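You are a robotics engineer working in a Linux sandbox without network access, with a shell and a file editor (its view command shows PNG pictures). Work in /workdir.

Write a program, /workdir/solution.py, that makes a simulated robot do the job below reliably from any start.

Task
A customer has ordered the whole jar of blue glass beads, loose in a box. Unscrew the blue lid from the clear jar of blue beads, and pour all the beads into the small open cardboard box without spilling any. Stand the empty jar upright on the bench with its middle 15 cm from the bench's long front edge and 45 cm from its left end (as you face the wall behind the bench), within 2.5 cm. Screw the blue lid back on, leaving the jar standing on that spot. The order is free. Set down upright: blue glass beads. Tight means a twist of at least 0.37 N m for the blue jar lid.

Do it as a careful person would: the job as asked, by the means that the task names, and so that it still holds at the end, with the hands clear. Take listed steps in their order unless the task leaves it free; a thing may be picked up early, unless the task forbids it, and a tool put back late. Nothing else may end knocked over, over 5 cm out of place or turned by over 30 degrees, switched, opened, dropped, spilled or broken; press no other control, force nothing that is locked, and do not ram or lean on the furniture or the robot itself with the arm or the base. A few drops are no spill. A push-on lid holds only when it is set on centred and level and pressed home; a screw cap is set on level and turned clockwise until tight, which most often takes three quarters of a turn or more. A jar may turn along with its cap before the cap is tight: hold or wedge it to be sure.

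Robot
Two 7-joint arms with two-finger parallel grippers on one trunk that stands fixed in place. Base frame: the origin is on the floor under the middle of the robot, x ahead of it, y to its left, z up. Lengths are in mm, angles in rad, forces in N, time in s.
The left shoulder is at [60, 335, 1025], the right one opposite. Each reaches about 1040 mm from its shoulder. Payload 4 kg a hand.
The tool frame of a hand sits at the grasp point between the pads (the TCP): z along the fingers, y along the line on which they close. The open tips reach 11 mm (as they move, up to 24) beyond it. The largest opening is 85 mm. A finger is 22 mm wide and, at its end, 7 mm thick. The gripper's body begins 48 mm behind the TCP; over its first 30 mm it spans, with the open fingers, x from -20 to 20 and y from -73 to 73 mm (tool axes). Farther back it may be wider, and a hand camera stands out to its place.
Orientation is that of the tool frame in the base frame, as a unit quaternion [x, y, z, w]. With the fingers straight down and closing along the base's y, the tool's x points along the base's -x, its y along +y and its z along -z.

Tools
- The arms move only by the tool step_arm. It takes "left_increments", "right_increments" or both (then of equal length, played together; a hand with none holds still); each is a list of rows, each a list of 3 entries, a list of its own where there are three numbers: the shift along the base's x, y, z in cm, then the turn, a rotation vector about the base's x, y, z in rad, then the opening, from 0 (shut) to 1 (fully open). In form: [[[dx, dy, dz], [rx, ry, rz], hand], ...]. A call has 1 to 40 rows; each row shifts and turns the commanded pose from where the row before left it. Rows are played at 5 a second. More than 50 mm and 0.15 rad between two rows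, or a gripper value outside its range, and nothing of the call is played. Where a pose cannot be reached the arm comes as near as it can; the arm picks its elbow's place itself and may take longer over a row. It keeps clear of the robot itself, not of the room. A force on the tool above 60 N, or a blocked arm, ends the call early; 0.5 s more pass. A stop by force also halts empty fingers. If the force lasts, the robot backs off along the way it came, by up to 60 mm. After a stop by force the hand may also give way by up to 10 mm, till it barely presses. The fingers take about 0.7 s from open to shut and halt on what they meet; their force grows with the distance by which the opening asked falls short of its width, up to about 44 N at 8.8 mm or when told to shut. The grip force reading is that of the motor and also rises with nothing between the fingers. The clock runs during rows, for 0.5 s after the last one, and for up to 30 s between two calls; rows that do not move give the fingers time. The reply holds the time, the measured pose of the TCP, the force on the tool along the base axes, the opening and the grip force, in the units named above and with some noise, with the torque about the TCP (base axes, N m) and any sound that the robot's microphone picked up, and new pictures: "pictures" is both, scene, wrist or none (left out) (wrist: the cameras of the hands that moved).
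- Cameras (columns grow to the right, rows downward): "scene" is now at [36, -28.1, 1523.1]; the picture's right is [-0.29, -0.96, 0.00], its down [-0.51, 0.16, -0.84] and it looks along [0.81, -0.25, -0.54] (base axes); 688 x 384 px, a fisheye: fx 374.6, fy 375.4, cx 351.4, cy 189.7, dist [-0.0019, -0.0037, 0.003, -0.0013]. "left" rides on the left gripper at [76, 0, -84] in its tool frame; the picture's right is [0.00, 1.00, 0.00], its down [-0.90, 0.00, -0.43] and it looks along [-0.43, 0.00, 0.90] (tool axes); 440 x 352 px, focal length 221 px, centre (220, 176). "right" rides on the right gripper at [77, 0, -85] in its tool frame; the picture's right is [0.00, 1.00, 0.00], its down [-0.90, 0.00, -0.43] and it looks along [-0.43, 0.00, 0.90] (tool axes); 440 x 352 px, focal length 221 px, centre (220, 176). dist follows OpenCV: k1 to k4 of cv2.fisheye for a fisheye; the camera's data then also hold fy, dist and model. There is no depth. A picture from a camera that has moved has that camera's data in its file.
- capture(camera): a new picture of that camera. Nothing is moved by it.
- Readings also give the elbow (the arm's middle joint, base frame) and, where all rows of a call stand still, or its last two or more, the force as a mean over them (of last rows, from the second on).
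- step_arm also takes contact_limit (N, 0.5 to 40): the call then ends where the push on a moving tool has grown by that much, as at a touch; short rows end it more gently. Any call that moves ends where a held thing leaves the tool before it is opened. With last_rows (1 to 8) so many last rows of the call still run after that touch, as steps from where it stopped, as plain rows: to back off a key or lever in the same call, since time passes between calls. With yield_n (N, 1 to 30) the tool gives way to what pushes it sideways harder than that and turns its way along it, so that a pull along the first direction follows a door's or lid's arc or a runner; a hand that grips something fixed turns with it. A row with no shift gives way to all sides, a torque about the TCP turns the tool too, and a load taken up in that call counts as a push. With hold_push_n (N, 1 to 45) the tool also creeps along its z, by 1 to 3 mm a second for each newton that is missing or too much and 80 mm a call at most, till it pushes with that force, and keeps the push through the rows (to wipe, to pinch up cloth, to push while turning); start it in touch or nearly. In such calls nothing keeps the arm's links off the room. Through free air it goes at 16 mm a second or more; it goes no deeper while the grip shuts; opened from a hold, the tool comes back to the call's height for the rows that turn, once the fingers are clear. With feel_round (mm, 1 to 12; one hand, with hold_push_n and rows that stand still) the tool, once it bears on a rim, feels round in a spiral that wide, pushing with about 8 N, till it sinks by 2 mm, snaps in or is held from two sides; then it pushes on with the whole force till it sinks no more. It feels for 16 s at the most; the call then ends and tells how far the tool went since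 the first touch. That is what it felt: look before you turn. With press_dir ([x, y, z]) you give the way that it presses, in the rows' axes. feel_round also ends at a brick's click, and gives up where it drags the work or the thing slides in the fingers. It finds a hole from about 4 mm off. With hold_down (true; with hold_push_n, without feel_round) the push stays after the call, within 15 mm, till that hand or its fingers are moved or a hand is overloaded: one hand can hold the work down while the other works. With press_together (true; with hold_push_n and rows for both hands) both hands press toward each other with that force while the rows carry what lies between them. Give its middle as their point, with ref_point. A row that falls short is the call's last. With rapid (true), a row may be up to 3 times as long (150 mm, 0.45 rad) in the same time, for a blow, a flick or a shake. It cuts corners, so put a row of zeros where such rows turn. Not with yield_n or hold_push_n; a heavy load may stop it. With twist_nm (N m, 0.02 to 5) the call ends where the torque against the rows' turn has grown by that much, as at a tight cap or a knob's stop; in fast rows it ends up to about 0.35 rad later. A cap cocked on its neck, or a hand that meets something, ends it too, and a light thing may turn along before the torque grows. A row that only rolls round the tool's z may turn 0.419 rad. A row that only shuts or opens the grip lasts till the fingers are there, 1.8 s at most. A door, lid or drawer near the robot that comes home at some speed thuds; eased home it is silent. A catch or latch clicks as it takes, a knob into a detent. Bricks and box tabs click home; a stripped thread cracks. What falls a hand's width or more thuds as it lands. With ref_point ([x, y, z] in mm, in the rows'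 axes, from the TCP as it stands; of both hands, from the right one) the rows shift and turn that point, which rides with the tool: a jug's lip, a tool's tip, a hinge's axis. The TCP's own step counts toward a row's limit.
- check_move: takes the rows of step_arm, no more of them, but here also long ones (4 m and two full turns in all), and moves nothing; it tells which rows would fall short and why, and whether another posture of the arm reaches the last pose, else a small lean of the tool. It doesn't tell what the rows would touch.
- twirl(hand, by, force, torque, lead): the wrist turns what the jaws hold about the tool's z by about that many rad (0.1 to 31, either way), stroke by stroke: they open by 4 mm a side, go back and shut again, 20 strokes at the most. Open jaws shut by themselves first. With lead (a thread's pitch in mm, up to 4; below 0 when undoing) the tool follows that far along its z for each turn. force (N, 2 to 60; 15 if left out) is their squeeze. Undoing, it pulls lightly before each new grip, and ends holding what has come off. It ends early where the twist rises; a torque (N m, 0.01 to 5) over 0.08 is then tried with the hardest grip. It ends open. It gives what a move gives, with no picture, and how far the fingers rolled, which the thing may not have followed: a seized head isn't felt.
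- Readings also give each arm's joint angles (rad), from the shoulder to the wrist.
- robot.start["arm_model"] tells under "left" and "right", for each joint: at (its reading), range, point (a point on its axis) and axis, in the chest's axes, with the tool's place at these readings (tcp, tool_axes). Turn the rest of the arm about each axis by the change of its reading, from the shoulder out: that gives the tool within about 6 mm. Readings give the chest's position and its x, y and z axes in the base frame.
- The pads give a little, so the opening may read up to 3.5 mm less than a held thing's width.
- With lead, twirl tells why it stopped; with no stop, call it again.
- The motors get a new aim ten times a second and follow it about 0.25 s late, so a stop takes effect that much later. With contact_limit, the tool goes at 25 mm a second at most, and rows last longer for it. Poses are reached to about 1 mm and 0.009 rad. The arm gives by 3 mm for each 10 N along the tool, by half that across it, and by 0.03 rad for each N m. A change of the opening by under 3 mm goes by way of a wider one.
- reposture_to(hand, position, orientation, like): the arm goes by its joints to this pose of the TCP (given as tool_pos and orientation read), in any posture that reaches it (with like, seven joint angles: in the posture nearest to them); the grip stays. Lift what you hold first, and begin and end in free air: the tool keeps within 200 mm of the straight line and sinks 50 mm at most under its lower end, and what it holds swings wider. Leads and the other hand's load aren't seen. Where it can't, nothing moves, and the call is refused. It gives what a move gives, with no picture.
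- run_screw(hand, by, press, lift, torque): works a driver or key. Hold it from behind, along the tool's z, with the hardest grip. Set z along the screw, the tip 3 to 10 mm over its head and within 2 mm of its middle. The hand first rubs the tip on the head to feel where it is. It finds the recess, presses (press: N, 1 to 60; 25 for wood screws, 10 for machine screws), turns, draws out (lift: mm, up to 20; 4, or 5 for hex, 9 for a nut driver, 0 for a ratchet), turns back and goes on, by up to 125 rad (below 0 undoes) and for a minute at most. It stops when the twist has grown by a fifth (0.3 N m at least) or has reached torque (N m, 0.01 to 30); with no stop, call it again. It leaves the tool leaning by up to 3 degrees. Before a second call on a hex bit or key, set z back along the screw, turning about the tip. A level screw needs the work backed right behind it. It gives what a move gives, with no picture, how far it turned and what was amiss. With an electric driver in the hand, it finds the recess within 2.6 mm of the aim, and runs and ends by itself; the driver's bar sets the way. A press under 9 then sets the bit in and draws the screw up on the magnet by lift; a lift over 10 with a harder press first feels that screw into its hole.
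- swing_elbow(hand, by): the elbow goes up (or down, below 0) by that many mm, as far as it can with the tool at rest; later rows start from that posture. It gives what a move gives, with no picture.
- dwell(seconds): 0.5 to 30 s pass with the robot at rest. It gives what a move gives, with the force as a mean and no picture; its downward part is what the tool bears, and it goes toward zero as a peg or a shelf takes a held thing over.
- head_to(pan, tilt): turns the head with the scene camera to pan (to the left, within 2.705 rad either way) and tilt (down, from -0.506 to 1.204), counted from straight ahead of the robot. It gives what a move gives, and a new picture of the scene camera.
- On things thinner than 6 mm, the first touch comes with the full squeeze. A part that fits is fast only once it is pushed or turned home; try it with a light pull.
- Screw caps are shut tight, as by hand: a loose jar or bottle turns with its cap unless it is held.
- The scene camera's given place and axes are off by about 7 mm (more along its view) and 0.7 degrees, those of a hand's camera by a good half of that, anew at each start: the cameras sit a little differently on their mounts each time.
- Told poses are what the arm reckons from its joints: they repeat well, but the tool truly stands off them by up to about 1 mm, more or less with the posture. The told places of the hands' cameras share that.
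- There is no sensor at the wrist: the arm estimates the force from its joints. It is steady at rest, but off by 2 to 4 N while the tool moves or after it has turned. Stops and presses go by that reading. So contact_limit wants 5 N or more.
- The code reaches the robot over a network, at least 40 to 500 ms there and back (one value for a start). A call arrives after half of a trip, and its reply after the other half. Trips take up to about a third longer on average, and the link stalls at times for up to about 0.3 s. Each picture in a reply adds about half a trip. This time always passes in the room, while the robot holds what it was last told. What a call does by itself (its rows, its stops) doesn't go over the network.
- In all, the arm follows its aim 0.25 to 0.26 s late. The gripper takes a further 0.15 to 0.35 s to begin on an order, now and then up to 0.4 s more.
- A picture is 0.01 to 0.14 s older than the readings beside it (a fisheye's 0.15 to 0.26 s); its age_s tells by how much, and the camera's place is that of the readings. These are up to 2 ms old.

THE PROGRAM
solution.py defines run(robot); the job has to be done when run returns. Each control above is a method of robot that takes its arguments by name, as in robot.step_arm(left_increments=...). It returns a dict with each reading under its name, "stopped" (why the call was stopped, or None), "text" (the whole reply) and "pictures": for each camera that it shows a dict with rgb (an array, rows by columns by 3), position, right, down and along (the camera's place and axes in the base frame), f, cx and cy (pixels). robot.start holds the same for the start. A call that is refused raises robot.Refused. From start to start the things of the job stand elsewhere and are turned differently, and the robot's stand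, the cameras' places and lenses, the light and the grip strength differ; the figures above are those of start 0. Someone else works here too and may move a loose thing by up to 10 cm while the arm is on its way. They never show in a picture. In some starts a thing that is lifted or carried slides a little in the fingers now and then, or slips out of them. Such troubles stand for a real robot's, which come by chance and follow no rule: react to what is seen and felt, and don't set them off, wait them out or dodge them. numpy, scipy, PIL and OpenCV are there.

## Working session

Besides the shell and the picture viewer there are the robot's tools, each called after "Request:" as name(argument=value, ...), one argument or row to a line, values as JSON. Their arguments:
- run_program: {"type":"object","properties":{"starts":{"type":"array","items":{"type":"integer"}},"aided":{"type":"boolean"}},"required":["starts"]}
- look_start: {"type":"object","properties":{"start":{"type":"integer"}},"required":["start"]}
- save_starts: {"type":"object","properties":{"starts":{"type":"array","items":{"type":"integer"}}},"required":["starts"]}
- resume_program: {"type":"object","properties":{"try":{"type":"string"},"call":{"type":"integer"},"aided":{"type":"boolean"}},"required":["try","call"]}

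Start 0 reads:
t: 0.0
left_tool_pos: [406.1, 215.0, 1167.7]
left_orientation: [0.0, 1.0, -0.001, 0.001]
left_ft_force: [0.0, 0.0, 0.0]
left_moment: [0.0, 0.0, 0.0]
left_grip_width: 85.1
left_grip_force: 0.1
left_joint angles: [0.045, 0.138, -0.326, 1.328, 0.044, 1.681, 2.779]
left_elbow: [116.0, 332.9, 1442.1]
right_tool_pos: [446.6, -107.5, 1111.5]
right_orientation: [0.0, 1.0, 0.0, -0.001]
right_ft_force: [0.0, 0.0, 0.0]
right_moment: [0.0, 0.0, 0.0]
right_grip_width: 85.1
right_grip_force: 0.1
right_joint angles: [0.209, 0.36, -0.478, 1.25, 0.162, 1.573, 2.48]
right_elbow: [202.7, -305.7, 1419.9]
chest position: [0.0, -0.0, 1024.8]
chest axes: [[1.0, -0.0002, 0.0], [0.0002, 1.0, 0.0], [0.0, 0.0, 1.0]]
head pan, tilt: [-0.297, 0.567]
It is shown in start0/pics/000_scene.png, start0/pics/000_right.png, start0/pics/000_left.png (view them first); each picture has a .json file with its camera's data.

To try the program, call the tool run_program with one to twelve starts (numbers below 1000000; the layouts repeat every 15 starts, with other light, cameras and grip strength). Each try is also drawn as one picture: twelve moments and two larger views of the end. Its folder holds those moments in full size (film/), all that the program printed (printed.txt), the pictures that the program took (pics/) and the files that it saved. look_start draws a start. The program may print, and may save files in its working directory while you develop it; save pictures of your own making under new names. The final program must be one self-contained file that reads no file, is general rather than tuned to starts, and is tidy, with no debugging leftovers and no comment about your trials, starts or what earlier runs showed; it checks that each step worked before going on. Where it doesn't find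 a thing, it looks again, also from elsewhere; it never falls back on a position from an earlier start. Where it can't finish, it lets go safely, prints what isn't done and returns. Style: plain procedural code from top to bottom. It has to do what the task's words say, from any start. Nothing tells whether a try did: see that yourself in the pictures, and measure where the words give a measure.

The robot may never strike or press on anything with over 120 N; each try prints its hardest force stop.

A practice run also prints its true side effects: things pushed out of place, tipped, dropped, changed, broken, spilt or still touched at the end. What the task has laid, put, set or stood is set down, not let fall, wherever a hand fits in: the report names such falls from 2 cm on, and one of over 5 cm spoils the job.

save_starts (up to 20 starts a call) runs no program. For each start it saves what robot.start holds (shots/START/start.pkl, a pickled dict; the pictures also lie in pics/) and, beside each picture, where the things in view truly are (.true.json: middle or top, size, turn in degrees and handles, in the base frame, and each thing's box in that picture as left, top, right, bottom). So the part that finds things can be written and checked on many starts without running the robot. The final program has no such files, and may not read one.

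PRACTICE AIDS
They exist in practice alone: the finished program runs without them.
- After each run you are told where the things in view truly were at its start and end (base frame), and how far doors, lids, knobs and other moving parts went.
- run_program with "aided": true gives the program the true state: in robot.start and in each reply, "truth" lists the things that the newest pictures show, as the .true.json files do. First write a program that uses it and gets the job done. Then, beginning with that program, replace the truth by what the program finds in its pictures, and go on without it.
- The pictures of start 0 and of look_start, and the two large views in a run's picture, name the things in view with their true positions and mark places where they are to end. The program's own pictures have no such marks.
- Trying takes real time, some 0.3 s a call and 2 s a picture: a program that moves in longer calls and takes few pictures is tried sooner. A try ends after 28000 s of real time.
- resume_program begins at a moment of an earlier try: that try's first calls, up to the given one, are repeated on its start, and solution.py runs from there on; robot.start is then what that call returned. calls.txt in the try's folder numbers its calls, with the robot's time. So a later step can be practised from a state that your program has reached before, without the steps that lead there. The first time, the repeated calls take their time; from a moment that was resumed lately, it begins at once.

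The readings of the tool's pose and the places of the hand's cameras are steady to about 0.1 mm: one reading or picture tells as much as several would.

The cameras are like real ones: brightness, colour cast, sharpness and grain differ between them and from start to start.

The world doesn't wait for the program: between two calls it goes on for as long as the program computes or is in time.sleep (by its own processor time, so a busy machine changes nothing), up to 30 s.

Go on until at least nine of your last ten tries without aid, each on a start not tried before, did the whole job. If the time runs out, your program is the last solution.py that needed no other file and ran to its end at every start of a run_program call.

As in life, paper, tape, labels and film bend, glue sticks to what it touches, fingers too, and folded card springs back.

```bash
cd /workdir; ls -laR . | head -50; cat start0/pics/*.json; nproc; free -g; python3 -V
```

```text
.:
total 16
drwxr-xr-x  4 agent agent 4096 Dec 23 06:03 .
drwxr-xr-x 22 root  root  4096 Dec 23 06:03 ..
drwxr-xr-x  2 agent agent 4096 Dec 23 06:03 pics
drwxr-xr-x  3 agent agent 4096 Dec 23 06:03 start0

./pics:
total 8
drwxr-xr-x 2 agent agent 4096 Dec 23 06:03 .
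drwxr-xr-x 4 agent agent 4096 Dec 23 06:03 ..

./start0:
total 12
drwxr-xr-x 3 agent agent 4096 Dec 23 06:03 .
drwxr-xr-x 4 agent agent 4096 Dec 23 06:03 ..
drwxr-xr-x 2 agent agent 4096 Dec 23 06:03 pics

./start0/pics:
total 860
drwxr-xr-x 2 agent agent   4096 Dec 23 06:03 .
drwxr-xr-x 3 agent agent   4096 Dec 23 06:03 ..
-rw-r--r-- 1 agent agent    194 Jan  1  1970 000_left.json
-rw-r--r-- 1 agent agent 239131 Jan  1  1970 000_left.png
-rw-r--r-- 1 agent agent    196 Jan  1  1970 000_right.json
-rw-r--r-- 1 agent agent 208987 Jan  1  1970 000_right.png
-rw-r--r-- 1 agent agent    271 Jan  1  1970 000_scene.json
-rw-r--r-- 1 agent agent 403339 Jan  1  1970 000_scene.png
{"position": [329.6, 215.9, 1251.8], "right": [0.0012, 1.0, -0.002], "down": [0.9026, -0.0002, 0.4306], "along": [0.4306, -0.0024, -0.9026], "f": 221.0, "cx": 220.0, "cy": 176.0, "age_s": 0.035}{"position": [369.7, -107.1, 1197.2], "right": [0.0018, 1.0, -0.0001], "down": [0.9036, -0.0016, 0.4284], "along": [0.4284, -0.0008, -0.9036], "f": 221.0, "cx": 220.0, "cy": 176.0, "age_s": 0.016}{"position": [36.0, -28.1, 1523.1], "right": [-0.2921, -0.9564, 0.0], "down": [-0.5145, 0.1571, -0.843], "along": [0.8062, -0.2462, -0.538], "f": 374.6, "cx": 351.4, "cy": 189.7, "fy": 375.4, "dist": [-0.0019, -0.0037, 0.003, -0.0013], "model": "fisheye", "age_s": 0.189}2
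               total        used        free      shared  buff/cache   available
Mem:               3           0           3           0           0           3
Swap:              0           0           0
Python 3.13.15
```

View /workdir/start0/pics/000_scene.png

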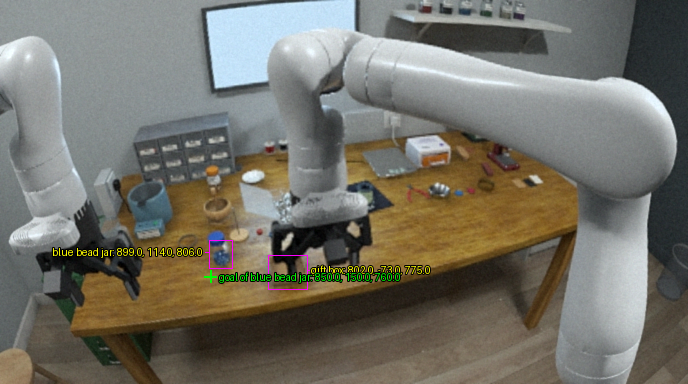

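View /workdir/start0/pics/000_right.png

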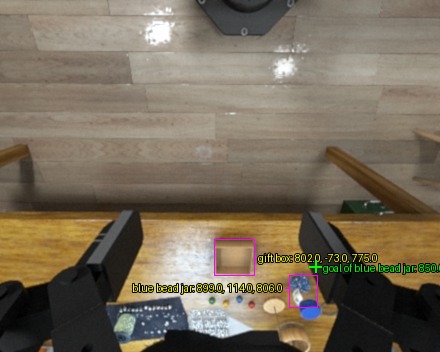

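View /workdir/start0/pics/000_left.png

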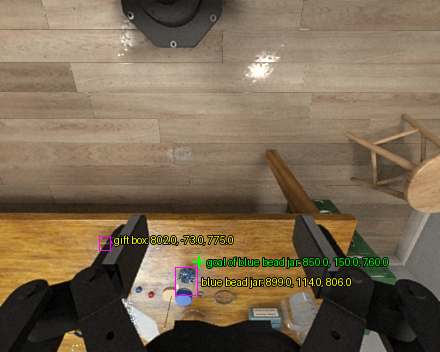

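Request:
save_starts(
  starts=[0,1,2,3,4,5,6,7,8,9,10,11,12,13,14],
)

```text
shots/0: start.pkl, pics/000_scene.true.json, pics/000_right.true.json, pics/000_left.true.json
shots/1: start.pkl, pics/000_scene.true.json, pics/000_right.true.json, pics/000_left.true.json
shots/2: start.pkl, pics/000_scene.true.json, pics/000_right.true.json, pics/000_left.true.json
shots/3: start.pkl, pics/000_scene.true.json, pics/000_right.true.json, pics/000_left.true.json
shots/4: start.pkl, pics/000_scene.true.json, pics/000_right.true.json, pics/000_left.true.json
shots/5: start.pkl, pics/000_scene.true.json, pics/000_right.true.json, pics/000_left.true.json
shots/6: start.pkl, pics/000_scene.true.json, pics/000_right.true.json, pics/000_left.true.json
shots/7: start.pkl, pics/000_scene.true.json, pics/000_right.true.json, pics/000_left.true.json
shots/8: start.pkl, pics/000_scene.true.json, pics/000_right.true.json, pics/000_left.true.json
shots/9: start.pkl, pics/000_scene.true.json, pics/000_right.true.json, pics/000_left.true.json
shots/10: start.pkl, pics/000_scene.true.json, pics/000_right.true.json, pics/000_left.true.json
shots/11: start.pkl, pics/000_scene.true.json, pics/000_right.true.json, pics/000_left.true.json
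shots/12: start.pkl, pics/000_scene.true.json, pics/000_right.true.json, pics/000_left.true.json
shots/13: start.pkl, pics/000_scene.true.json, pics/000_right.true.json, pics/000_left.true.json
shots/14: start.pkl, pics/000_scene.true.json, pics/000_right.true.json, pics/000_left.true.json
```

Request:
look_start(
  start=1,
)

```text
t: 0.0
left_tool_pos: [487.7, 240.0, 1071.5]
left_orientation: [0.0, 1.0, 0.0, 0.001]
left_ft_force: [0.0, 0.0, 0.0]
left_moment: [0.0, 0.0, 0.0]
left_grip_width: 85.2
left_grip_force: 0.0
left_joint angles: [-0.106, 0.339, -0.449, 1.4, 0.147, 1.435, 2.801]
left_elbow: [196.0, 350.9, 1423.1]
right_tool_pos: [419.7, -188.1, 1076.1]
right_orientation: [0.0, 1.0, 0.0, 0.0]
right_ft_force: [0.0, 0.0, 0.0]
right_moment: [0.0, 0.0, 0.0]
right_grip_width: 85.2
right_grip_force: 0.2
right_joint angles: [-0.368, 0.323, -1.014, 1.534, 0.276, 1.436, 2.482]
right_elbow: [177.0, -384.0, 1426.2]
chest position: [0.0, -0.2, 1024.9]
chest axes: [[1.0, 0.0, 0.0], [0.0, 1.0, 0.0], [0.0, 0.0, 1.0]]
head pan, tilt: [0.021, 0.771]
pictures: runs/002_start1/pics/000_scene.png, runs/002_start1/pics/000_right.png, runs/002_start1/pics/000_left.png
```

```bash
cd /workdir; cat shots/0/pics/*.true.json; echo; python3 -c "
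import pickle, numpy as np
d=pickle.load(open('shots/0/start.pkl','rb'))
for k,v in d.items():
    if k=='pictures':
        for c,p in v.items():
            print(c,{a:(b.shape if a=='rgb' else b) for a,b in p.items()})
    else: print(k,repr(v))
"; for i in $(seq 0 14); do echo $i; cat shots/$i/pics/000_scene.true.json | tr -d ' \n'; echo; done
```

```text
{"time_s": 0.0, "things": [{"name": "blue bead jar", "centre": [899.0, 114.0, 806.0], "size": [56.0, 56.0, 93.0], "yaw": 11.0, "tilt": 0, "foot_top_z": [760.0, 853.0], "box": [175, 267, 197, 295]}, {"name": "gift box", "centre": [802.0, -73.0, 775.0], "size": [95.0, 95.0, 30.0], "yaw": 0.0, "tilt": 0, "foot_top_z": [760.0, 790.0], "box": [99, 236, 110, 250]}, {"name": "bench front strip", "top": [830.0, -350.0, 760.0], "size": [1100.0, 250.0], "yaw": -90.0}]}{"time_s": 0.0, "things": [{"name": "blue bead jar", "centre": [899.0, 114.0, 806.0], "size": [56.0, 56.0, 93.0], "yaw": 11.0, "tilt": 0, "foot_top_z": [760.0, 853.0], "box": [289, 275, 317, 307]}, {"name": "gift box", "centre": [802.0, -73.0, 775.0], "size": [95.0, 95.0, 30.0], "yaw": 0.0, "tilt": 0, "foot_top_z": [760.0, 790.0], "box": [214, 239, 254, 275]}, {"name": "bench front strip", "top": [830.0, -350.0, 760.0], "size": [1100.0, 250.0], "yaw": -90.0}]}{"time_s": 0.0, "things": [{"name": "blue bead jar", "centre": [899.0, 114.0, 806.0], "size": [56.0, 56.0, 93.0], "yaw": 11.0, "tilt": 0, "foot_top_z": [760.0, 853.0], "box": [209, 240, 232, 268]}, {"name": "gift box", "centre": [802.0, -73.0, 775.0], "size": [95.0, 95.0, 30.0], "yaw": 0.0, "tilt": 0, "foot_top_z": [760.0, 790.0], "box": [268, 255, 307, 289]}, {"name": "bench front strip", "top": [830.0, -350.0, 760.0], "size": [1100.0, 250.0], "yaw": -90.0}]}
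stopped None
text 't: 0.0\nleft_tool_pos: [406.1, 215.0, 1167.7]\nleft_orientation: [0.0, 1.0, -0.001, 0.001]\nleft_ft_force: [0.0, 0.0, 0.0]\nleft_moment: [0.0, 0.0, 0.0]\nleft_grip_width: 85.1\nleft_grip_force: 0.1\nleft_joint angles: [0.045, 0.138, -0.326, 1.328, 0.044, 1.681, 2.779]\nleft_elbow: [116.0, 332.9, 1442.1]\nright_tool_pos: [446.6, -107.5, 1111.5]\nright_orientation: [0.0, 1.0, 0.0, -0.001]\nright_ft_force: [0.0, 0.0, 0.0]\nright_moment: [0.0, 0.0, 0.0]\nright_grip_width: 85.1\nright_grip_force: 0.1\nright_joint angles: [0.209, 0.36, -0.478, 1.25, 0.162, 1.573, 2.48]\nright_elbow: [202.7, -305.7, 1419.9]\nchest position: [0.0, -0.0, 1024.8]\nchest axes: [[1.0, -0.0002, 0.0], [0.0002, 1.0, 0.0], [0.0, 0.0, 1.0]]\nhead pan, tilt: [-0.297, 0.567]'
t 0.0
left_tool_pos [406.1, 215.0, 1167.7]
left_orientation [0.0, 1.0, -0.001, 0.001]
left_ft_force [0.0, 0.0, 0.0]
left_moment [0.0, 0.0, 0.0]
left_grip_width 85.1
left_grip_force 0.1
left_joint angles [0.045, 0.138, -0.326, 1.328, 0.044, 1.681, 2.779]
left_elbow [116.0, 332.9, 1442.1]
right_tool_pos [446.6, -107.5, 1111.5]
right_orientation [0.0, 1.0, 0.0, -0.001]
right_ft_force [0.0, 0.0, 0.0]
right_moment [0.0, 0.0, 0.0]
right_grip_width 85.1
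right_grip_force 0.1
right_joint angles [0.209, 0.36, -0.478, 1.25, 0.162, 1.573, 2.48]
right_elbow [202.7, -305.7, 1419.9]
chest position [0.0, -0.0, 1024.8]
chest axes [[1.0, -0.0002, 0.0], [0.0002, 1.0, 0.0], [0.0, 0.0, 1.0]]
head pan, tilt [-0.297, 0.567]
scene {'position': array([  36. ,  -28.1, 1523.1]), 'right': array([-0.2921, -0.9564,  0.    ]), 'down': array([-0.5145,  0.1571, -0.843 ]), 'along': array([ 0.8062, -0.2462, -0.538 ]), 'f': 374.6, 'cx': 351.4, 'cy': 189.7, 'fy': 375.4, 'dist': array([-0.0019, -0.0037,  0.003 , -0.0013]), 'model': 'fisheye', 'age_s': 0.189, 'rgb': (384, 688, 3)}
right {'position': array([ 369.7, -107.1, 1197.2]), 'right': array([ 1.8e-03,  1.0e+00, -1.0e-04]), 'down': array([ 0.9036, -0.0016,  0.4284]), 'along': array([ 4.284e-01, -8.000e-04, -9.036e-01]), 'f': 221.0, 'cx': 220.0, 'cy': 176.0, 'age_s': 0.016, 'rgb': (352, 440, 3)}
left {'position': array([ 329.6,  215.9, 1251.8]), 'right': array([ 0.0012,  1.    , -0.002 ]), 'down': array([ 9.026e-01, -2.000e-04,  4.306e-01]), 'along': array([ 0.4306, -0.0024, -0.9026]), 'f': 221.0, 'cx': 220.0, 'cy': 176.0, 'age_s': 0.035, 'rgb': (352, 440, 3)}
arm_model {'left': {'at': [0.04538, 0.13858, -0.32655, 1.3275, 0.04363, 1.68093, 2.77769], 'range': [[-3.05433, 3.05433], [-2.19911, 2.19911], [-3.05433, 3.05433], [0.03491, 2.53073], [-3.05433, 3.05433], [-2.04204, 2.04204], [-3.05433, 3.05433]], 'point': [[60.0, 330.0, -128.4], [60.2, 335.4, 0.0], [89.6, 340.4, 208.4], [116.3, 333.2, 417.0], [307.6, 253.5, 440.5], [405.9, 215.8, 452.4], [406.0, 215.4, 284.9]], 'axis': [[0.0, 0.0, -1.0], [0.0454, 0.999, 0.0], [0.138, -0.0063, 0.9904], [0.3603, 0.9318, -0.0443], [0.9286, -0.3538, 0.1115], [0.3562, 0.9344, -0.001], [0.0012, -0.0015, -1.0]], 'slides': [False, False, False, False, False, False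, False], 'tcp': [406.2, 215.2, 142.9], 'tool_axes': [[-1.0, 0.0003, -0.0012], [0.0003, 1.0, -0.0015], [0.0012, -0.0015, -1.0]]}, 'right': {'at': [0.20909, 0.35901, -0.47839, 1.24896, 0.16162, 1.57219, 2.47994], 'range': [[-3.05433, 3.05433], [-2.19911, 2.19911], [-3.05433, 3.05433], [0.03491, 2.53073], [-3.05433, 3.05433], [-2.04204, 2.04204], [-3.05433, 3.05433]], 'point': [[60.0, -330.0, -128.4], [61.1, -335.3, 0.0], [134.7, -326.2, 197.0], [203.2, -305.8, 395.0], [363.9, -172.9, 396.1], [447.4, -107.7, 396.1], [447.0, -107.6, 228.6]], 'axis': [[0.0, 0.0, 1.0], [-0.2075, 0.9782, 0.0], [-0.3437, -0.0729, -0.9362], [-0.6059, 0.7789, 0.1618], [-0.7893, -0.614, -0.0003], [-0.614, 0.7893, 0.0009], [0.0014, 0.0, 1.0]], 'slides': [False, False, False, False, False, False, False], 'tcp': [446.8, -107.6, 86.6], 'tool_axes': [[-1.0, 0.0007, 0.0014], [0.0007, 1.0, 0.0], [-0.0014, 0.0, -1.0]]}}
0
{"time_s":0.0,"things":[{"name":"bluebeadjar","centre":[899.0,114.0,806.0],"size":[56.0,56.0,93.0],"yaw":11.0,"tilt":0,"foot_top_z":[760.0,853.0],"box":[209,240,232,268]},{"name":"giftbox","centre":[802.0,-73.0,775.0],"size":[95.0,95.0,30.0],"yaw":0.0,"tilt":0,"foot_top_z":[760.0,790.0],"box":[268,255,307,289]},{"name":"benchfrontstrip","top":[830.0,-350.0,760.0],"size":[1100.0,250.0],"yaw":-90.0}]}
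1
{"time_s":0.0,"things":[{"name":"bluebeadjar","centre":[710.0,76.0,806.0],"size":[56.0,56.0,93.0],"yaw":7.0,"tilt":0,"foot_top_z":[760.0,853.0],"box":[318,190,340,216]},{"name":"giftbox","centre":[793.0,-90.0,775.0],"size":[95.0,95.0,30.0],"yaw":-122.0,"tilt":0,"foot_top_z":[760.0,790.0],"box":[366,166,413,205]},{"name":"benchfrontstrip","top":[780.0,-350.0,760.0],"size":[1100.0,250.0],"yaw":-90.0},{"name":"bluejarlid","centre":[710.0,76.0,849.0],"size":[47.0,47.0,15.0],"yaw":7.0,"tilt":0,"foot_top_z":[841.0,856.0],"box":[318,178,338,195]}]}
2
{"time_s":0.0,"things":[{"name":"bluebeadjar","centre":[796.0,72.0,806.0],"size":[56.0,56.0,93.0],"yaw":-73.0,"tilt":0,"foot_top_z":[760.0,853.0],"box":[451,117,476,145]},{"name":"giftbox","centre":[674.0,-153.0,775.0],"size":[95.0,95.0,30.0],"yaw":108.0,"tilt":0,"foot_top_z":[760.0,790.0],"box":[510,177,552,218]},{"name":"benchfrontstrip","top":[730.0,-400.0,760.0],"size":[1100.0,250.0],"yaw":-90.0},{"name":"bluejarlid","centre":[796.0,72.0,849.0],"size":[47.0,47.0,15.0],"yaw":-74.0,"tilt":0,"foot_top_z":[841.0,856.0],"box":[459,106,479,124]}]}
3
{"time_s":0.0,"things":[{"name":"bluebeadjar","centre":[767.0,12.0,806.0],"size":[56.0,56.0,93.0],"yaw":-12.0,"tilt":0,"foot_top_z":[760.0,853.0],"box":[402,246,425,275]},{"name":"giftbox","centre":[787.0,-217.0,775.0],"size":[95.0,95.0,30.0],"yaw":-121.0,"tilt":0,"foot_top_z":[760.0,790.0],"box":[470,249,516,292]},{"name":"benchfrontstrip","top":[730.0,-400.0,760.0],"size":[1100.0,250.0],"yaw":-90.0}]}
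4
{"time_s":0.0,"things":[{"name":"bluebeadjar","centre":[810.0,190.0,806.0],"size":[56.0,56.0,93.0],"yaw":-150.0,"tilt":0,"foot_top_z":[760.0,853.0],"box":[387,9,409,37]},{"name":"giftbox","centre":[780.0,34.0,775.0],"size":[95.0,95.0,30.0],"yaw":-93.0,"tilt":0,"foot_top_z":[760.0,790.0],"box":[426,31,473,73]},{"name":"benchfrontstrip","top":[830.0,-350.0,760.0],"size":[1100.0,250.0],"yaw":-90.0}]}
5
{"time_s":0.0,"things":[{"name":"bluebeadjar","centre":[825.0,177.0,806.0],"size":[56.0,56.0,93.0],"yaw":-179.0,"tilt":0,"foot_top_z":[760.0,853.0],"box":[242,154,265,180]},{"name":"giftbox","centre":[736.0,-253.0,775.0],"size":[95.0,95.0,30.0],"yaw":-160.0,"tilt":0,"foot_top_z":[760.0,790.0],"box":[385,168,432,200]},{"name":"benchfrontstrip","top":[780.0,-300.0,760.0],"size":[1100.0,250.0],"yaw":-90.0}]}
6
{"time_s":0.0,"things":[{"name":"bluebeadjar","centre":[719.0,147.0,806.0],"size":[56.0,56.0,93.0],"yaw":-36.0,"tilt":0,"foot_top_z":[760.0,853.0],"box":[308,155,330,180]},{"name":"giftbox","centre":[762.0,-266.0,775.0],"size":[95.0,95.0,30.0],"yaw":8.0,"tilt":0,"foot_top_z":[760.0,790.0],"box":[449,154,487,186]},{"name":"benchfrontstrip","top":[780.0,-300.0,760.0],"size":[1100.0,250.0],"yaw":-90.0},{"name":"bluejarlid","centre":[719.0,147.0,849.0],"size":[47.0,47.0,15.0],"yaw":-36.0,"tilt":0,"foot_top_z":[841.0,856.0],"box":[308,143,326,160]}]}
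7
{"time_s":0.0,"things":[{"name":"bluebeadjar","centre":[826.0,228.0,806.0],"size":[56.0,56.0,93.0],"yaw":85.0,"tilt":0,"foot_top_z":[760.0,853.0],"box":[175,323,200,353]},{"name":"giftbox","centre":[835.0,-169.0,775.0],"size":[95.0,95.0,30.0],"yaw":-144.0,"tilt":0,"foot_top_z":[760.0,790.0],"box":[300,306,347,345]},{"name":"benchfrontstrip","top":[830.0,-300.0,760.0],"size":[1100.0,250.0],"yaw":-90.0},{"name":"bluejarlid","centre":[826.0,228.0,849.0],"size":[47.0,47.0,15.0],"yaw":85.0,"tilt":0,"foot_top_z":[841.0,856.0],"box":[172,314,192,331]}]}
8
{"time_s":0.0,"things":[{"name":"bluebeadjar","centre":[734.0,77.0,806.0],"size":[56.0,56.0,93.0],"yaw":52.0,"tilt":0,"foot_top_z":[760.0,853.0],"box":[271,318,295,346]},{"name":"giftbox","centre":[751.0,-148.0,775.0],"size":[95.0,95.0,30.0],"yaw":-163.0,"tilt":0,"foot_top_z":[760.0,790.0],"box":[343,305,390,345]},{"name":"benchfrontstrip","top":[780.0,-350.0,760.0],"size":[1100.0,250.0],"yaw":-90.0},{"name":"bluejarlid","centre":[734.0,77.0,849.0],"size":[47.0,47.0,15.0],"yaw":52.0,"tilt":0,"foot_top_z":[841.0,856.0],"box":[270,308,290,326]}]}
9
{"time_s":0.0,"things":[{"name":"bluebeadjar","centre":[697.0,94.0,806.0],"size":[56.0,56.0,93.0],"yaw":173.0,"tilt":0,"foot_top_z":[760.0,853.0],"box":[382,304,406,331]},{"name":"giftbox","centre":[727.0,-96.0,775.0],"size":[95.0,95.0,30.0],"yaw":-113.0,"tilt":0,"foot_top_z":[760.0,790.0],"box":[441,298,488,346]},{"name":"benchfrontstrip","top":[730.0,-400.0,760.0],"size":[1100.0,250.0],"yaw":-90.0},{"name":"bluejarlid","centre":[697.0,94.0,849.0],"size":[47.0,47.0,15.0],"yaw":173.0,"tilt":0,"foot_top_z":[841.0,856.0],"box":[385,292,405,309]}]}
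10
{"time_s":0.0,"things":[{"name":"bluebeadjar","centre":[835.0,53.0,806.0],"size":[56.0,56.0,93.0],"yaw":-49.0,"tilt":0,"foot_top_z":[760.0,853.0],"box":[348,101,368,125]},{"name":"giftbox","centre":[789.0,-70.0,775.0],"size":[95.0,95.0,30.0],"yaw":38.0,"tilt":0,"foot_top_z":[760.0,790.0],"box":[378,111,419,150]},{"name":"benchfrontstrip","top":[830.0,-350.0,760.0],"size":[1100.0,250.0],"yaw":-90.0}]}
11
{"time_s":0.0,"things":[{"name":"bluebeadjar","centre":[767.0,124.0,806.0],"size":[56.0,56.0,93.0],"yaw":-150.0,"tilt":0,"foot_top_z":[760.0,853.0],"box":[258,148,282,177]},{"name":"giftbox","centre":[702.0,-136.0,775.0],"size":[95.0,95.0,30.0],"yaw":110.0,"tilt":0,"foot_top_z":[760.0,790.0],"box":[345,156,393,198]},{"name":"benchfrontstrip","top":[730.0,-300.0,760.0],"size":[1100.0,250.0],"yaw":-90.0}]}
12
{"time_s":0.0,"things":[{"name":"bluebeadjar","centre":[881.0,130.0,806.0],"size":[56.0,56.0,93.0],"yaw":-120.0,"tilt":0,"foot_top_z":[760.0,853.0],"box":[380,218,400,243]},{"name":"giftbox","centre":[771.0,-219.0,775.0],"size":[95.0,95.0,30.0],"yaw":131.0,"tilt":0,"foot_top_z":[760.0,790.0],"box":[483,267,528,302]}]}
13
{"time_s":0.0,"things":[{"name":"bluebeadjar","centre":[703.0,37.0,806.0],"size":[56.0,56.0,93.0],"yaw":99.0,"tilt":0,"foot_top_z":[760.0,853.0],"box":[258,332,284,359]},{"name":"giftbox","centre":[711.0,-395.0,775.0],"size":[95.0,95.0,30.0],"yaw":139.0,"tilt":0,"foot_top_z":[760.0,790.0],"box":[403,310,445,339]},{"name":"benchfrontstrip","top":[780.0,-350.0,760.0],"size":[1100.0,250.0],"yaw":-90.0},{"name":"bluejarlid","centre":[703.0,37.0,849.0],"size":[47.0,47.0,15.0],"yaw":99.0,"tilt":0,"foot_top_z":[841.0,856.0],"box":[257,320,278,338]}]}
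14
{"time_s":0.0,"things":[{"name":"bluebeadjar","centre":[871.0,45.0,806.0],"size":[56.0,56.0,93.0],"yaw":40.0,"tilt":0,"foot_top_z":[760.0,853.0],"box":[340,314,359,337]},{"name":"giftbox","centre":[789.0,-122.0,775.0],"size":[95.0,95.0,30.0],"yaw":10.0,"tilt":0,"foot_top_z":[760.0,790.0],"box":[388,331,433,367]},{"name":"benchfrontstrip","top":[830.0,-350.0,760.0],"size":[1100.0,250.0],"yaw":-90.0}]}
```

```bash
cd /workdir; mkdir -p w; python3 -c "
import pickle, numpy as np, cv2
ims=[]
for i in range(15):
    d=pickle.load(open(f'shots/{i}/start.pkl','rb'))
    im=d['pictures']['scene']['rgb'][:,:,::-1].copy()
    cv2.putText(im,str(i),(5,25),0,1,(0,255,255),2)
    ims.append(im)
ims.append(ims[0]*0)
for k in range(2):
    s=ims[k*8:k*8+8]
    cv2.imwrite(f'w/m{k}.png',np.vstack([np.hstack(s[j*2:j*2+2]) for j in range(4)]))
"
```

```text
(no output)
```

View /workdir/w/m0.png

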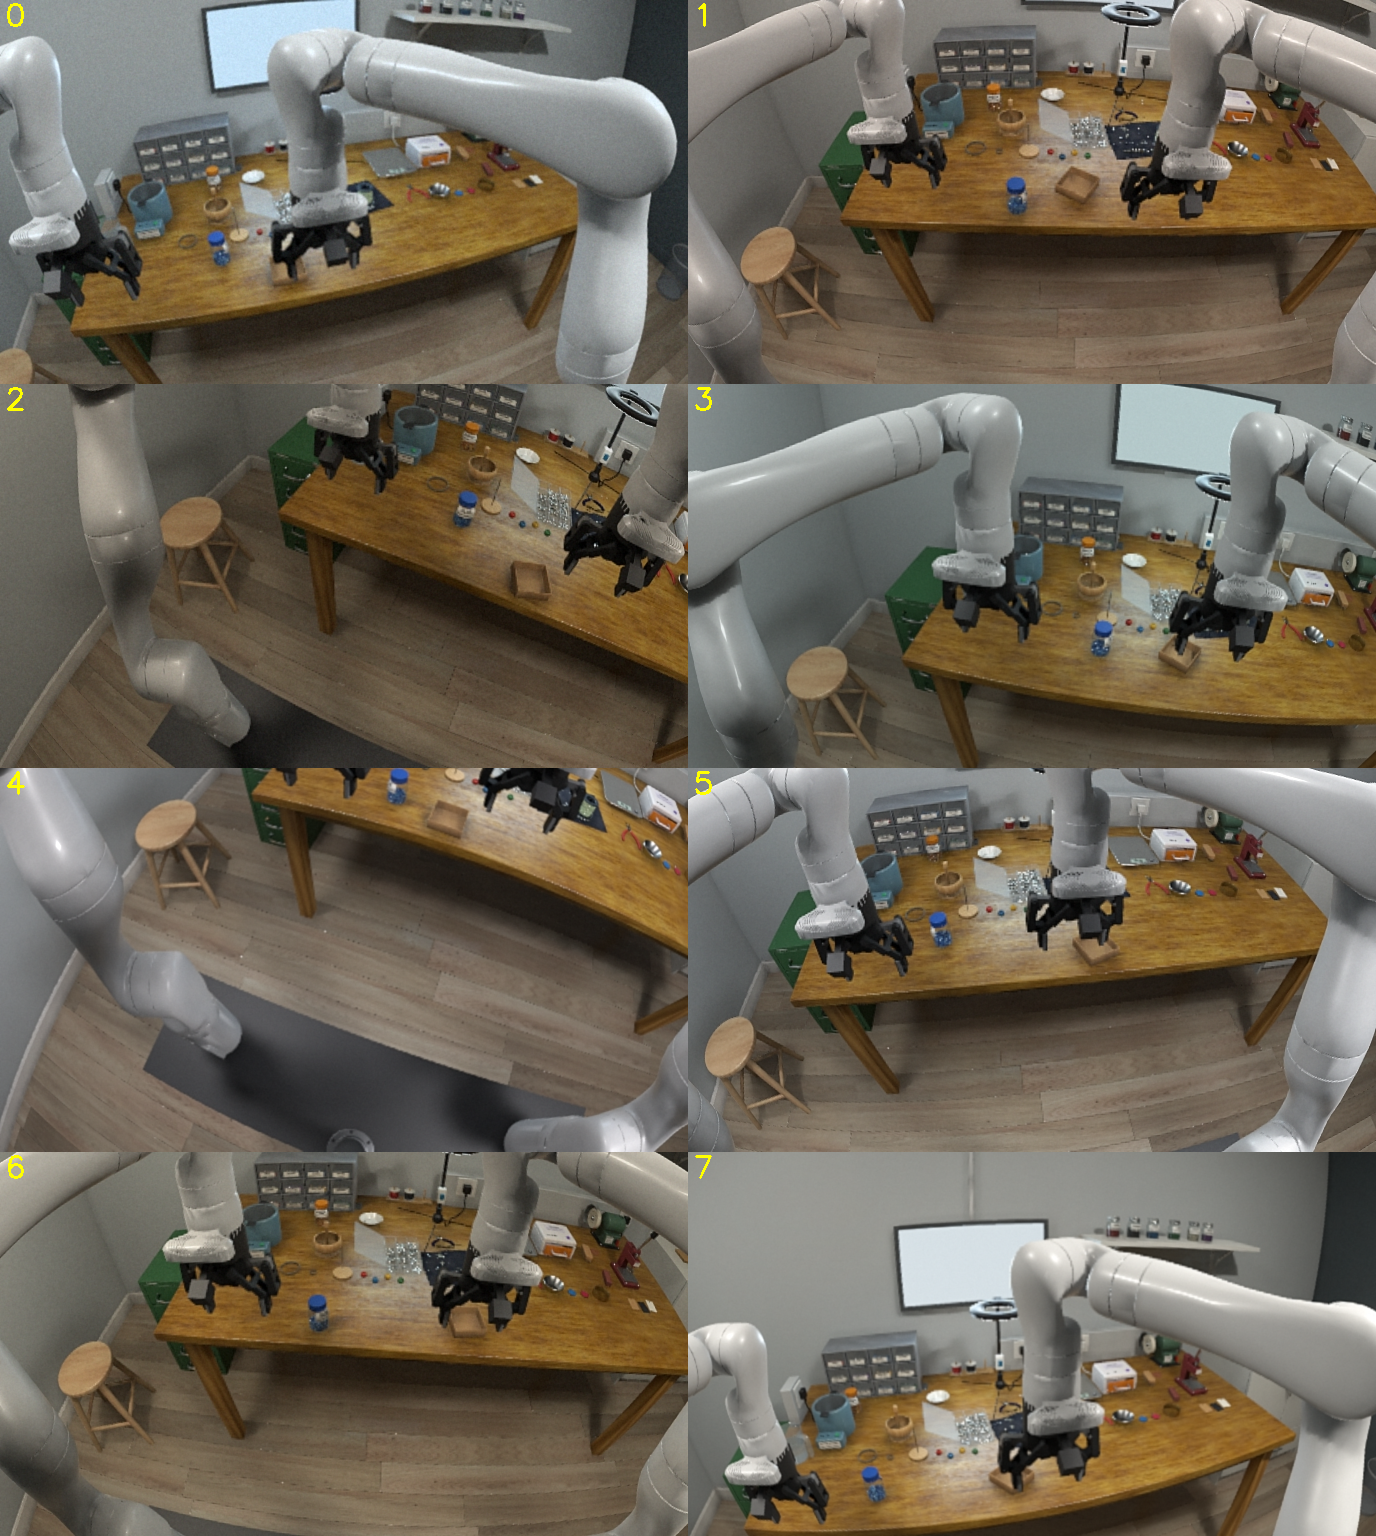

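View /workdir/w/m1.png

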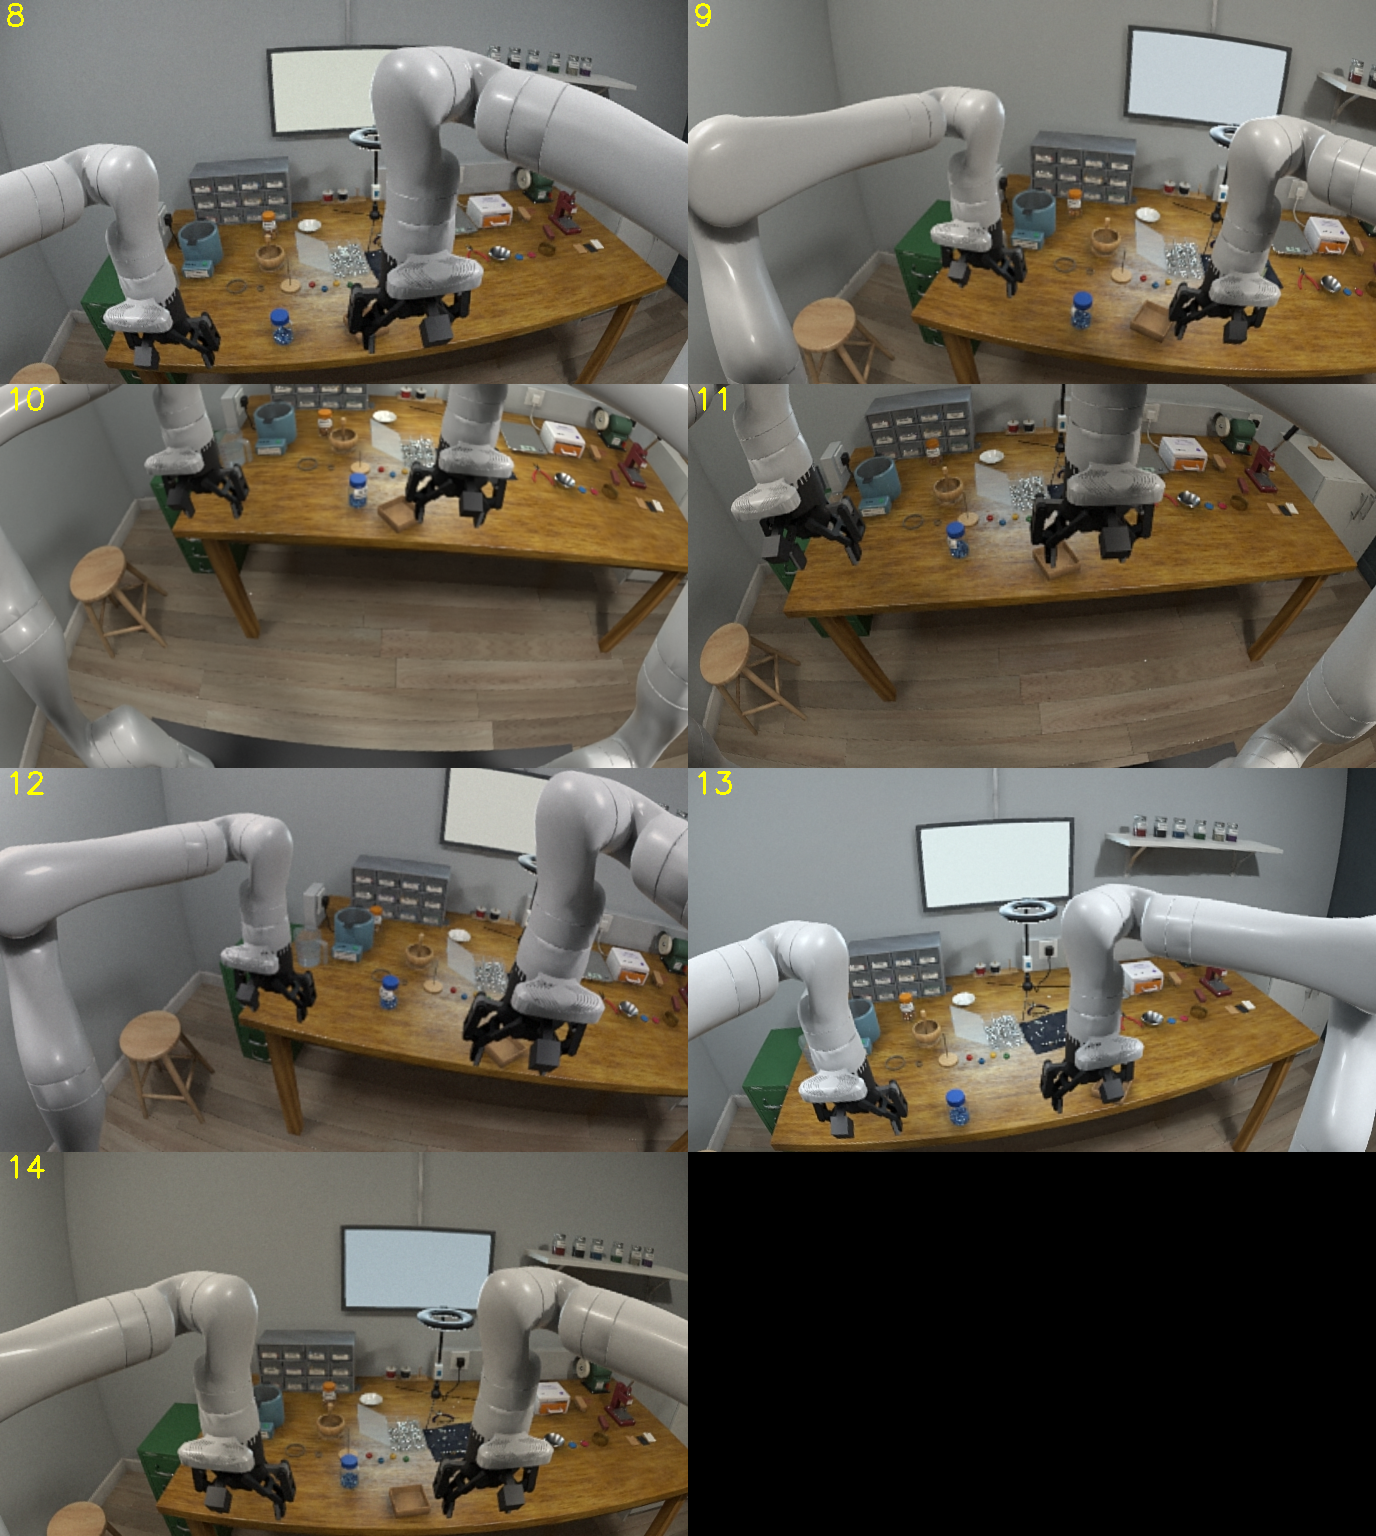

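```bash
cd /workdir; cat > w/kin.py <<'E'
import pickle, numpy as np
from scipy.spatial.transform import Rotation as Rot
from scipy.optimize import least_squares
d=pickle.load(open('/workdir/shots/0/start.pkl','rb'))
M=d['arm_model']; C=np.array([0,0,1024.8])
def fk(h,q,links=False):
    m=M[h]; R=np.eye(3); t=np.zeros(3); pts=[]
    for i in range(7):
        p=np.array(m['point'][i]); a=np.array(m['axis'][i]); a=a/np.linalg.norm(a)
        pts.append(R@p+t+C)
        Ri=Rot.from_rotvec(a*(q[i]-m['at'][i])).as_matrix()
        t=R@(p-Ri@p)+t; R=R@Ri
    P=R@np.array(m['tcp'])+t+C; RR=R@np.array(m['tool_axes']).T
    return (P,RR,np.array(pts)) if links else (P,RR)
def ik(h,P,R,q0,w=0.5):
    lo,hi=np.array(M[h]['range']).T
    q0=np.clip(q0,lo+1e-3,hi-1e-3)
    def f(q):
        p,r=fk(h,q)
        return np.r_[p-P,300*Rot.from_matrix(r@R.T).as_rotvec(),w*(q-q0)]
    s=least_squares(f,q0,bounds=(lo,hi))
    return s.x,np.linalg.norm(s.fun[:6])
def side(yaw,pitch):
    z=np.array([np.cos(yaw)*np.cos(pitch),np.sin(yaw)*np.cos(pitch),-np.sin(pitch)])
    y=np.array([np.sin(yaw),-np.cos(yaw),0]); x=np.cross(y,z)
    return np.c_[x,y,z]
if __name__=='__main__':
    np.set_printoptions(precision=2,suppress=True)
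    print(side(0,0))
    for P in [(899,114,805),(826,228,805),(700,37,805),(750,260,805),(650,260,805),(850,200,805)]:
        for dy in (-0.3,0,0.3):
            yaw=np.arctan2(P[1]+335,P[0]-60)+dy
            q,e=ik('right',np.array(P),side(yaw,0.35),np.array([0.6,0.9,-0.1,1.2,0,-0.7,0]))
            print(P,round(yaw,2),q,round(e,2),fk('right',q,True)[2][[3,5]].round().tolist())
    for P in [(750,260,849),(760,300,849),(760,260,900),(650,260,849),(780,260,849)]:
        q,e=ik('left',np.array(P),side(0,np.pi/2),np.array([0.1,0.9,-0.1,1.2,0,1.0,0]))
        print(P,q,round(e,2))
E
python3 w/kin.py
python3 -c "
import pickle, numpy as np, cv2
d=pickle.load(open('shots/9/start.pkl','rb'))
ims=[cv2.resize(d['pictures'][c]['rgb'][150:,:,::-1],None,fx=3,fy=3,interpolation=cv2.INTER_CUBIC) for c in ('left','right')]
cv2.imwrite('w/a.png',np.vstack(ims))
"
```

```text
[[ 0.  0.  1.]
 [ 0. -1.  0.]
 [ 1.  0. -0.]]
(899, 114, 805) 0.19 [ 0.56  1.43 -0.17  0.74 -1.   -0.51  0.98] 0.01 [[416.0, -114.0, 1085.0], [614.0, 59.0, 911.0]]
(899, 114, 805) 0.49 [ 0.48  1.37 -0.02  0.87  0.01 -0.32  0.01] 0.0 [[429.0, -146.0, 1107.0], [643.0, -23.0, 911.0]]
(899, 114, 805) 0.79 [ 0.41  1.42  0.16  0.74  1.04 -0.51 -0.99] 0.01 [[445.0, -170.0, 1085.0], [695.0, -93.0, 911.0]]
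(826, 228, 805) 0.33 [ 0.7   1.43 -0.18  0.75 -0.99 -0.52  0.97] 0.01 [[383.0, -67.0, 1086.0], [551.0, 133.0, 911.0]]
(826, 228, 805) 0.63 [ 0.61  1.37 -0.03  0.88  0.01 -0.33  0.03] 0.0 [[400.0, -97.0, 1108.0], [592.0, 56.0, 911.0]]
(826, 228, 805) 0.93 [ 0.54  1.42  0.13  0.75  1.05 -0.5  -0.97] 0.01 [[420.0, -121.0, 1088.0], [653.0, -6.0, 911.0]]
(700, 37, 805) 0.23 [ 0.72  1.11  0.03  1.74 -0.55 -0.95  0.13] 0.0 [[347.0, -86.0, 1212.0], [417.0, -28.0, 911.0]]
(700, 37, 805) 0.53 [ 0.5   1.1  -0.02  1.81  0.01 -0.99  0.02] 0.0 [[391.0, -156.0, 1217.0], [449.0, -109.0, 911.0]]
(700, 37, 805) 0.83 [ 0.28  1.11 -0.08  1.73  0.57 -0.93 -0.1 ] 0.0 [[425.0, -233.0, 1211.0], [503.0, -177.0, 911.0]]
(750, 260, 805) 0.41 [ 0.83  1.32 -0.01  1.01 -0.85 -0.55  0.62] 0.0 [[338.0, -31.0, 1128.0], [484.0, 143.0, 911.0]]
(750, 260, 805) 0.71 [ 0.68  1.29 -0.05  1.11 -0.   -0.48  0.05] 0.0 [[377.0, -80.0, 1142.0], [530.0, 70.0, 911.0]]
(750, 260, 805) 1.01 [ 0.51  1.33 -0.13  1.    0.91 -0.5  -0.55] 0.01 [[418.0, -133.0, 1125.0], [596.0, 14.0, 911.0]]
(650, 260, 805) 0.49 [ 0.93  1.2  -0.01  1.37 -0.65 -0.73  0.36] 0.0 [[299.0, -18.0, 1176.0], [394.0, 123.0, 911.0]]
(650, 260, 805) 0.79 [ 0.74  1.18 -0.08  1.45 -0.   -0.71  0.08] 0.0 [[352.0, -72.0, 1184.0], [445.0, 53.0, 911.0]]
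(650, 260, 805) 1.09 [ 0.52  1.22 -0.2   1.36  0.68 -0.64 -0.2 ] 0.0 [[406.0, -139.0, 1170.0], [516.0, 2.0, 911.0]]
(850, 200, 805) 0.3 [ 0.65  1.44 -0.21  0.72 -1.   -0.51  1.01] 0.01 [[395.0, -81.0, 1081.0], [572.0, 115.0, 911.0]]
(850, 200, 805) 0.6 [ 0.58  1.38 -0.03  0.86  0.01 -0.31  0.02] 0.0 [[409.0, -109.0, 1105.0], [609.0, 37.0, 911.0]]
(850, 200, 805) 0.9 [ 0.51  1.43  0.16  0.72  1.05 -0.51 -1.01] 0.01 [[426.0, -131.0, 1083.0], [668.0, -27.0, 911.0]]
(750, 260, 849) [ 0.09  1.14 -0.02  0.57  0.02  1.44 -0.11] 0.0
(760, 300, 849) [ 0.04  1.17 -0.02  0.49  0.02  1.48 -0.05] 0.0
(760, 260, 900) [ 0.09  1.19 -0.02  0.29  0.02  1.66 -0.1 ] 0.01
(650, 260, 849) [ 0.11  0.85 -0.02  1.2   0.02  1.09 -0.13] 0.0
(780, 260, 849) [ 0.1   1.37  0.08  0.03 -0.08  1.73 -0.09] 0.47
```

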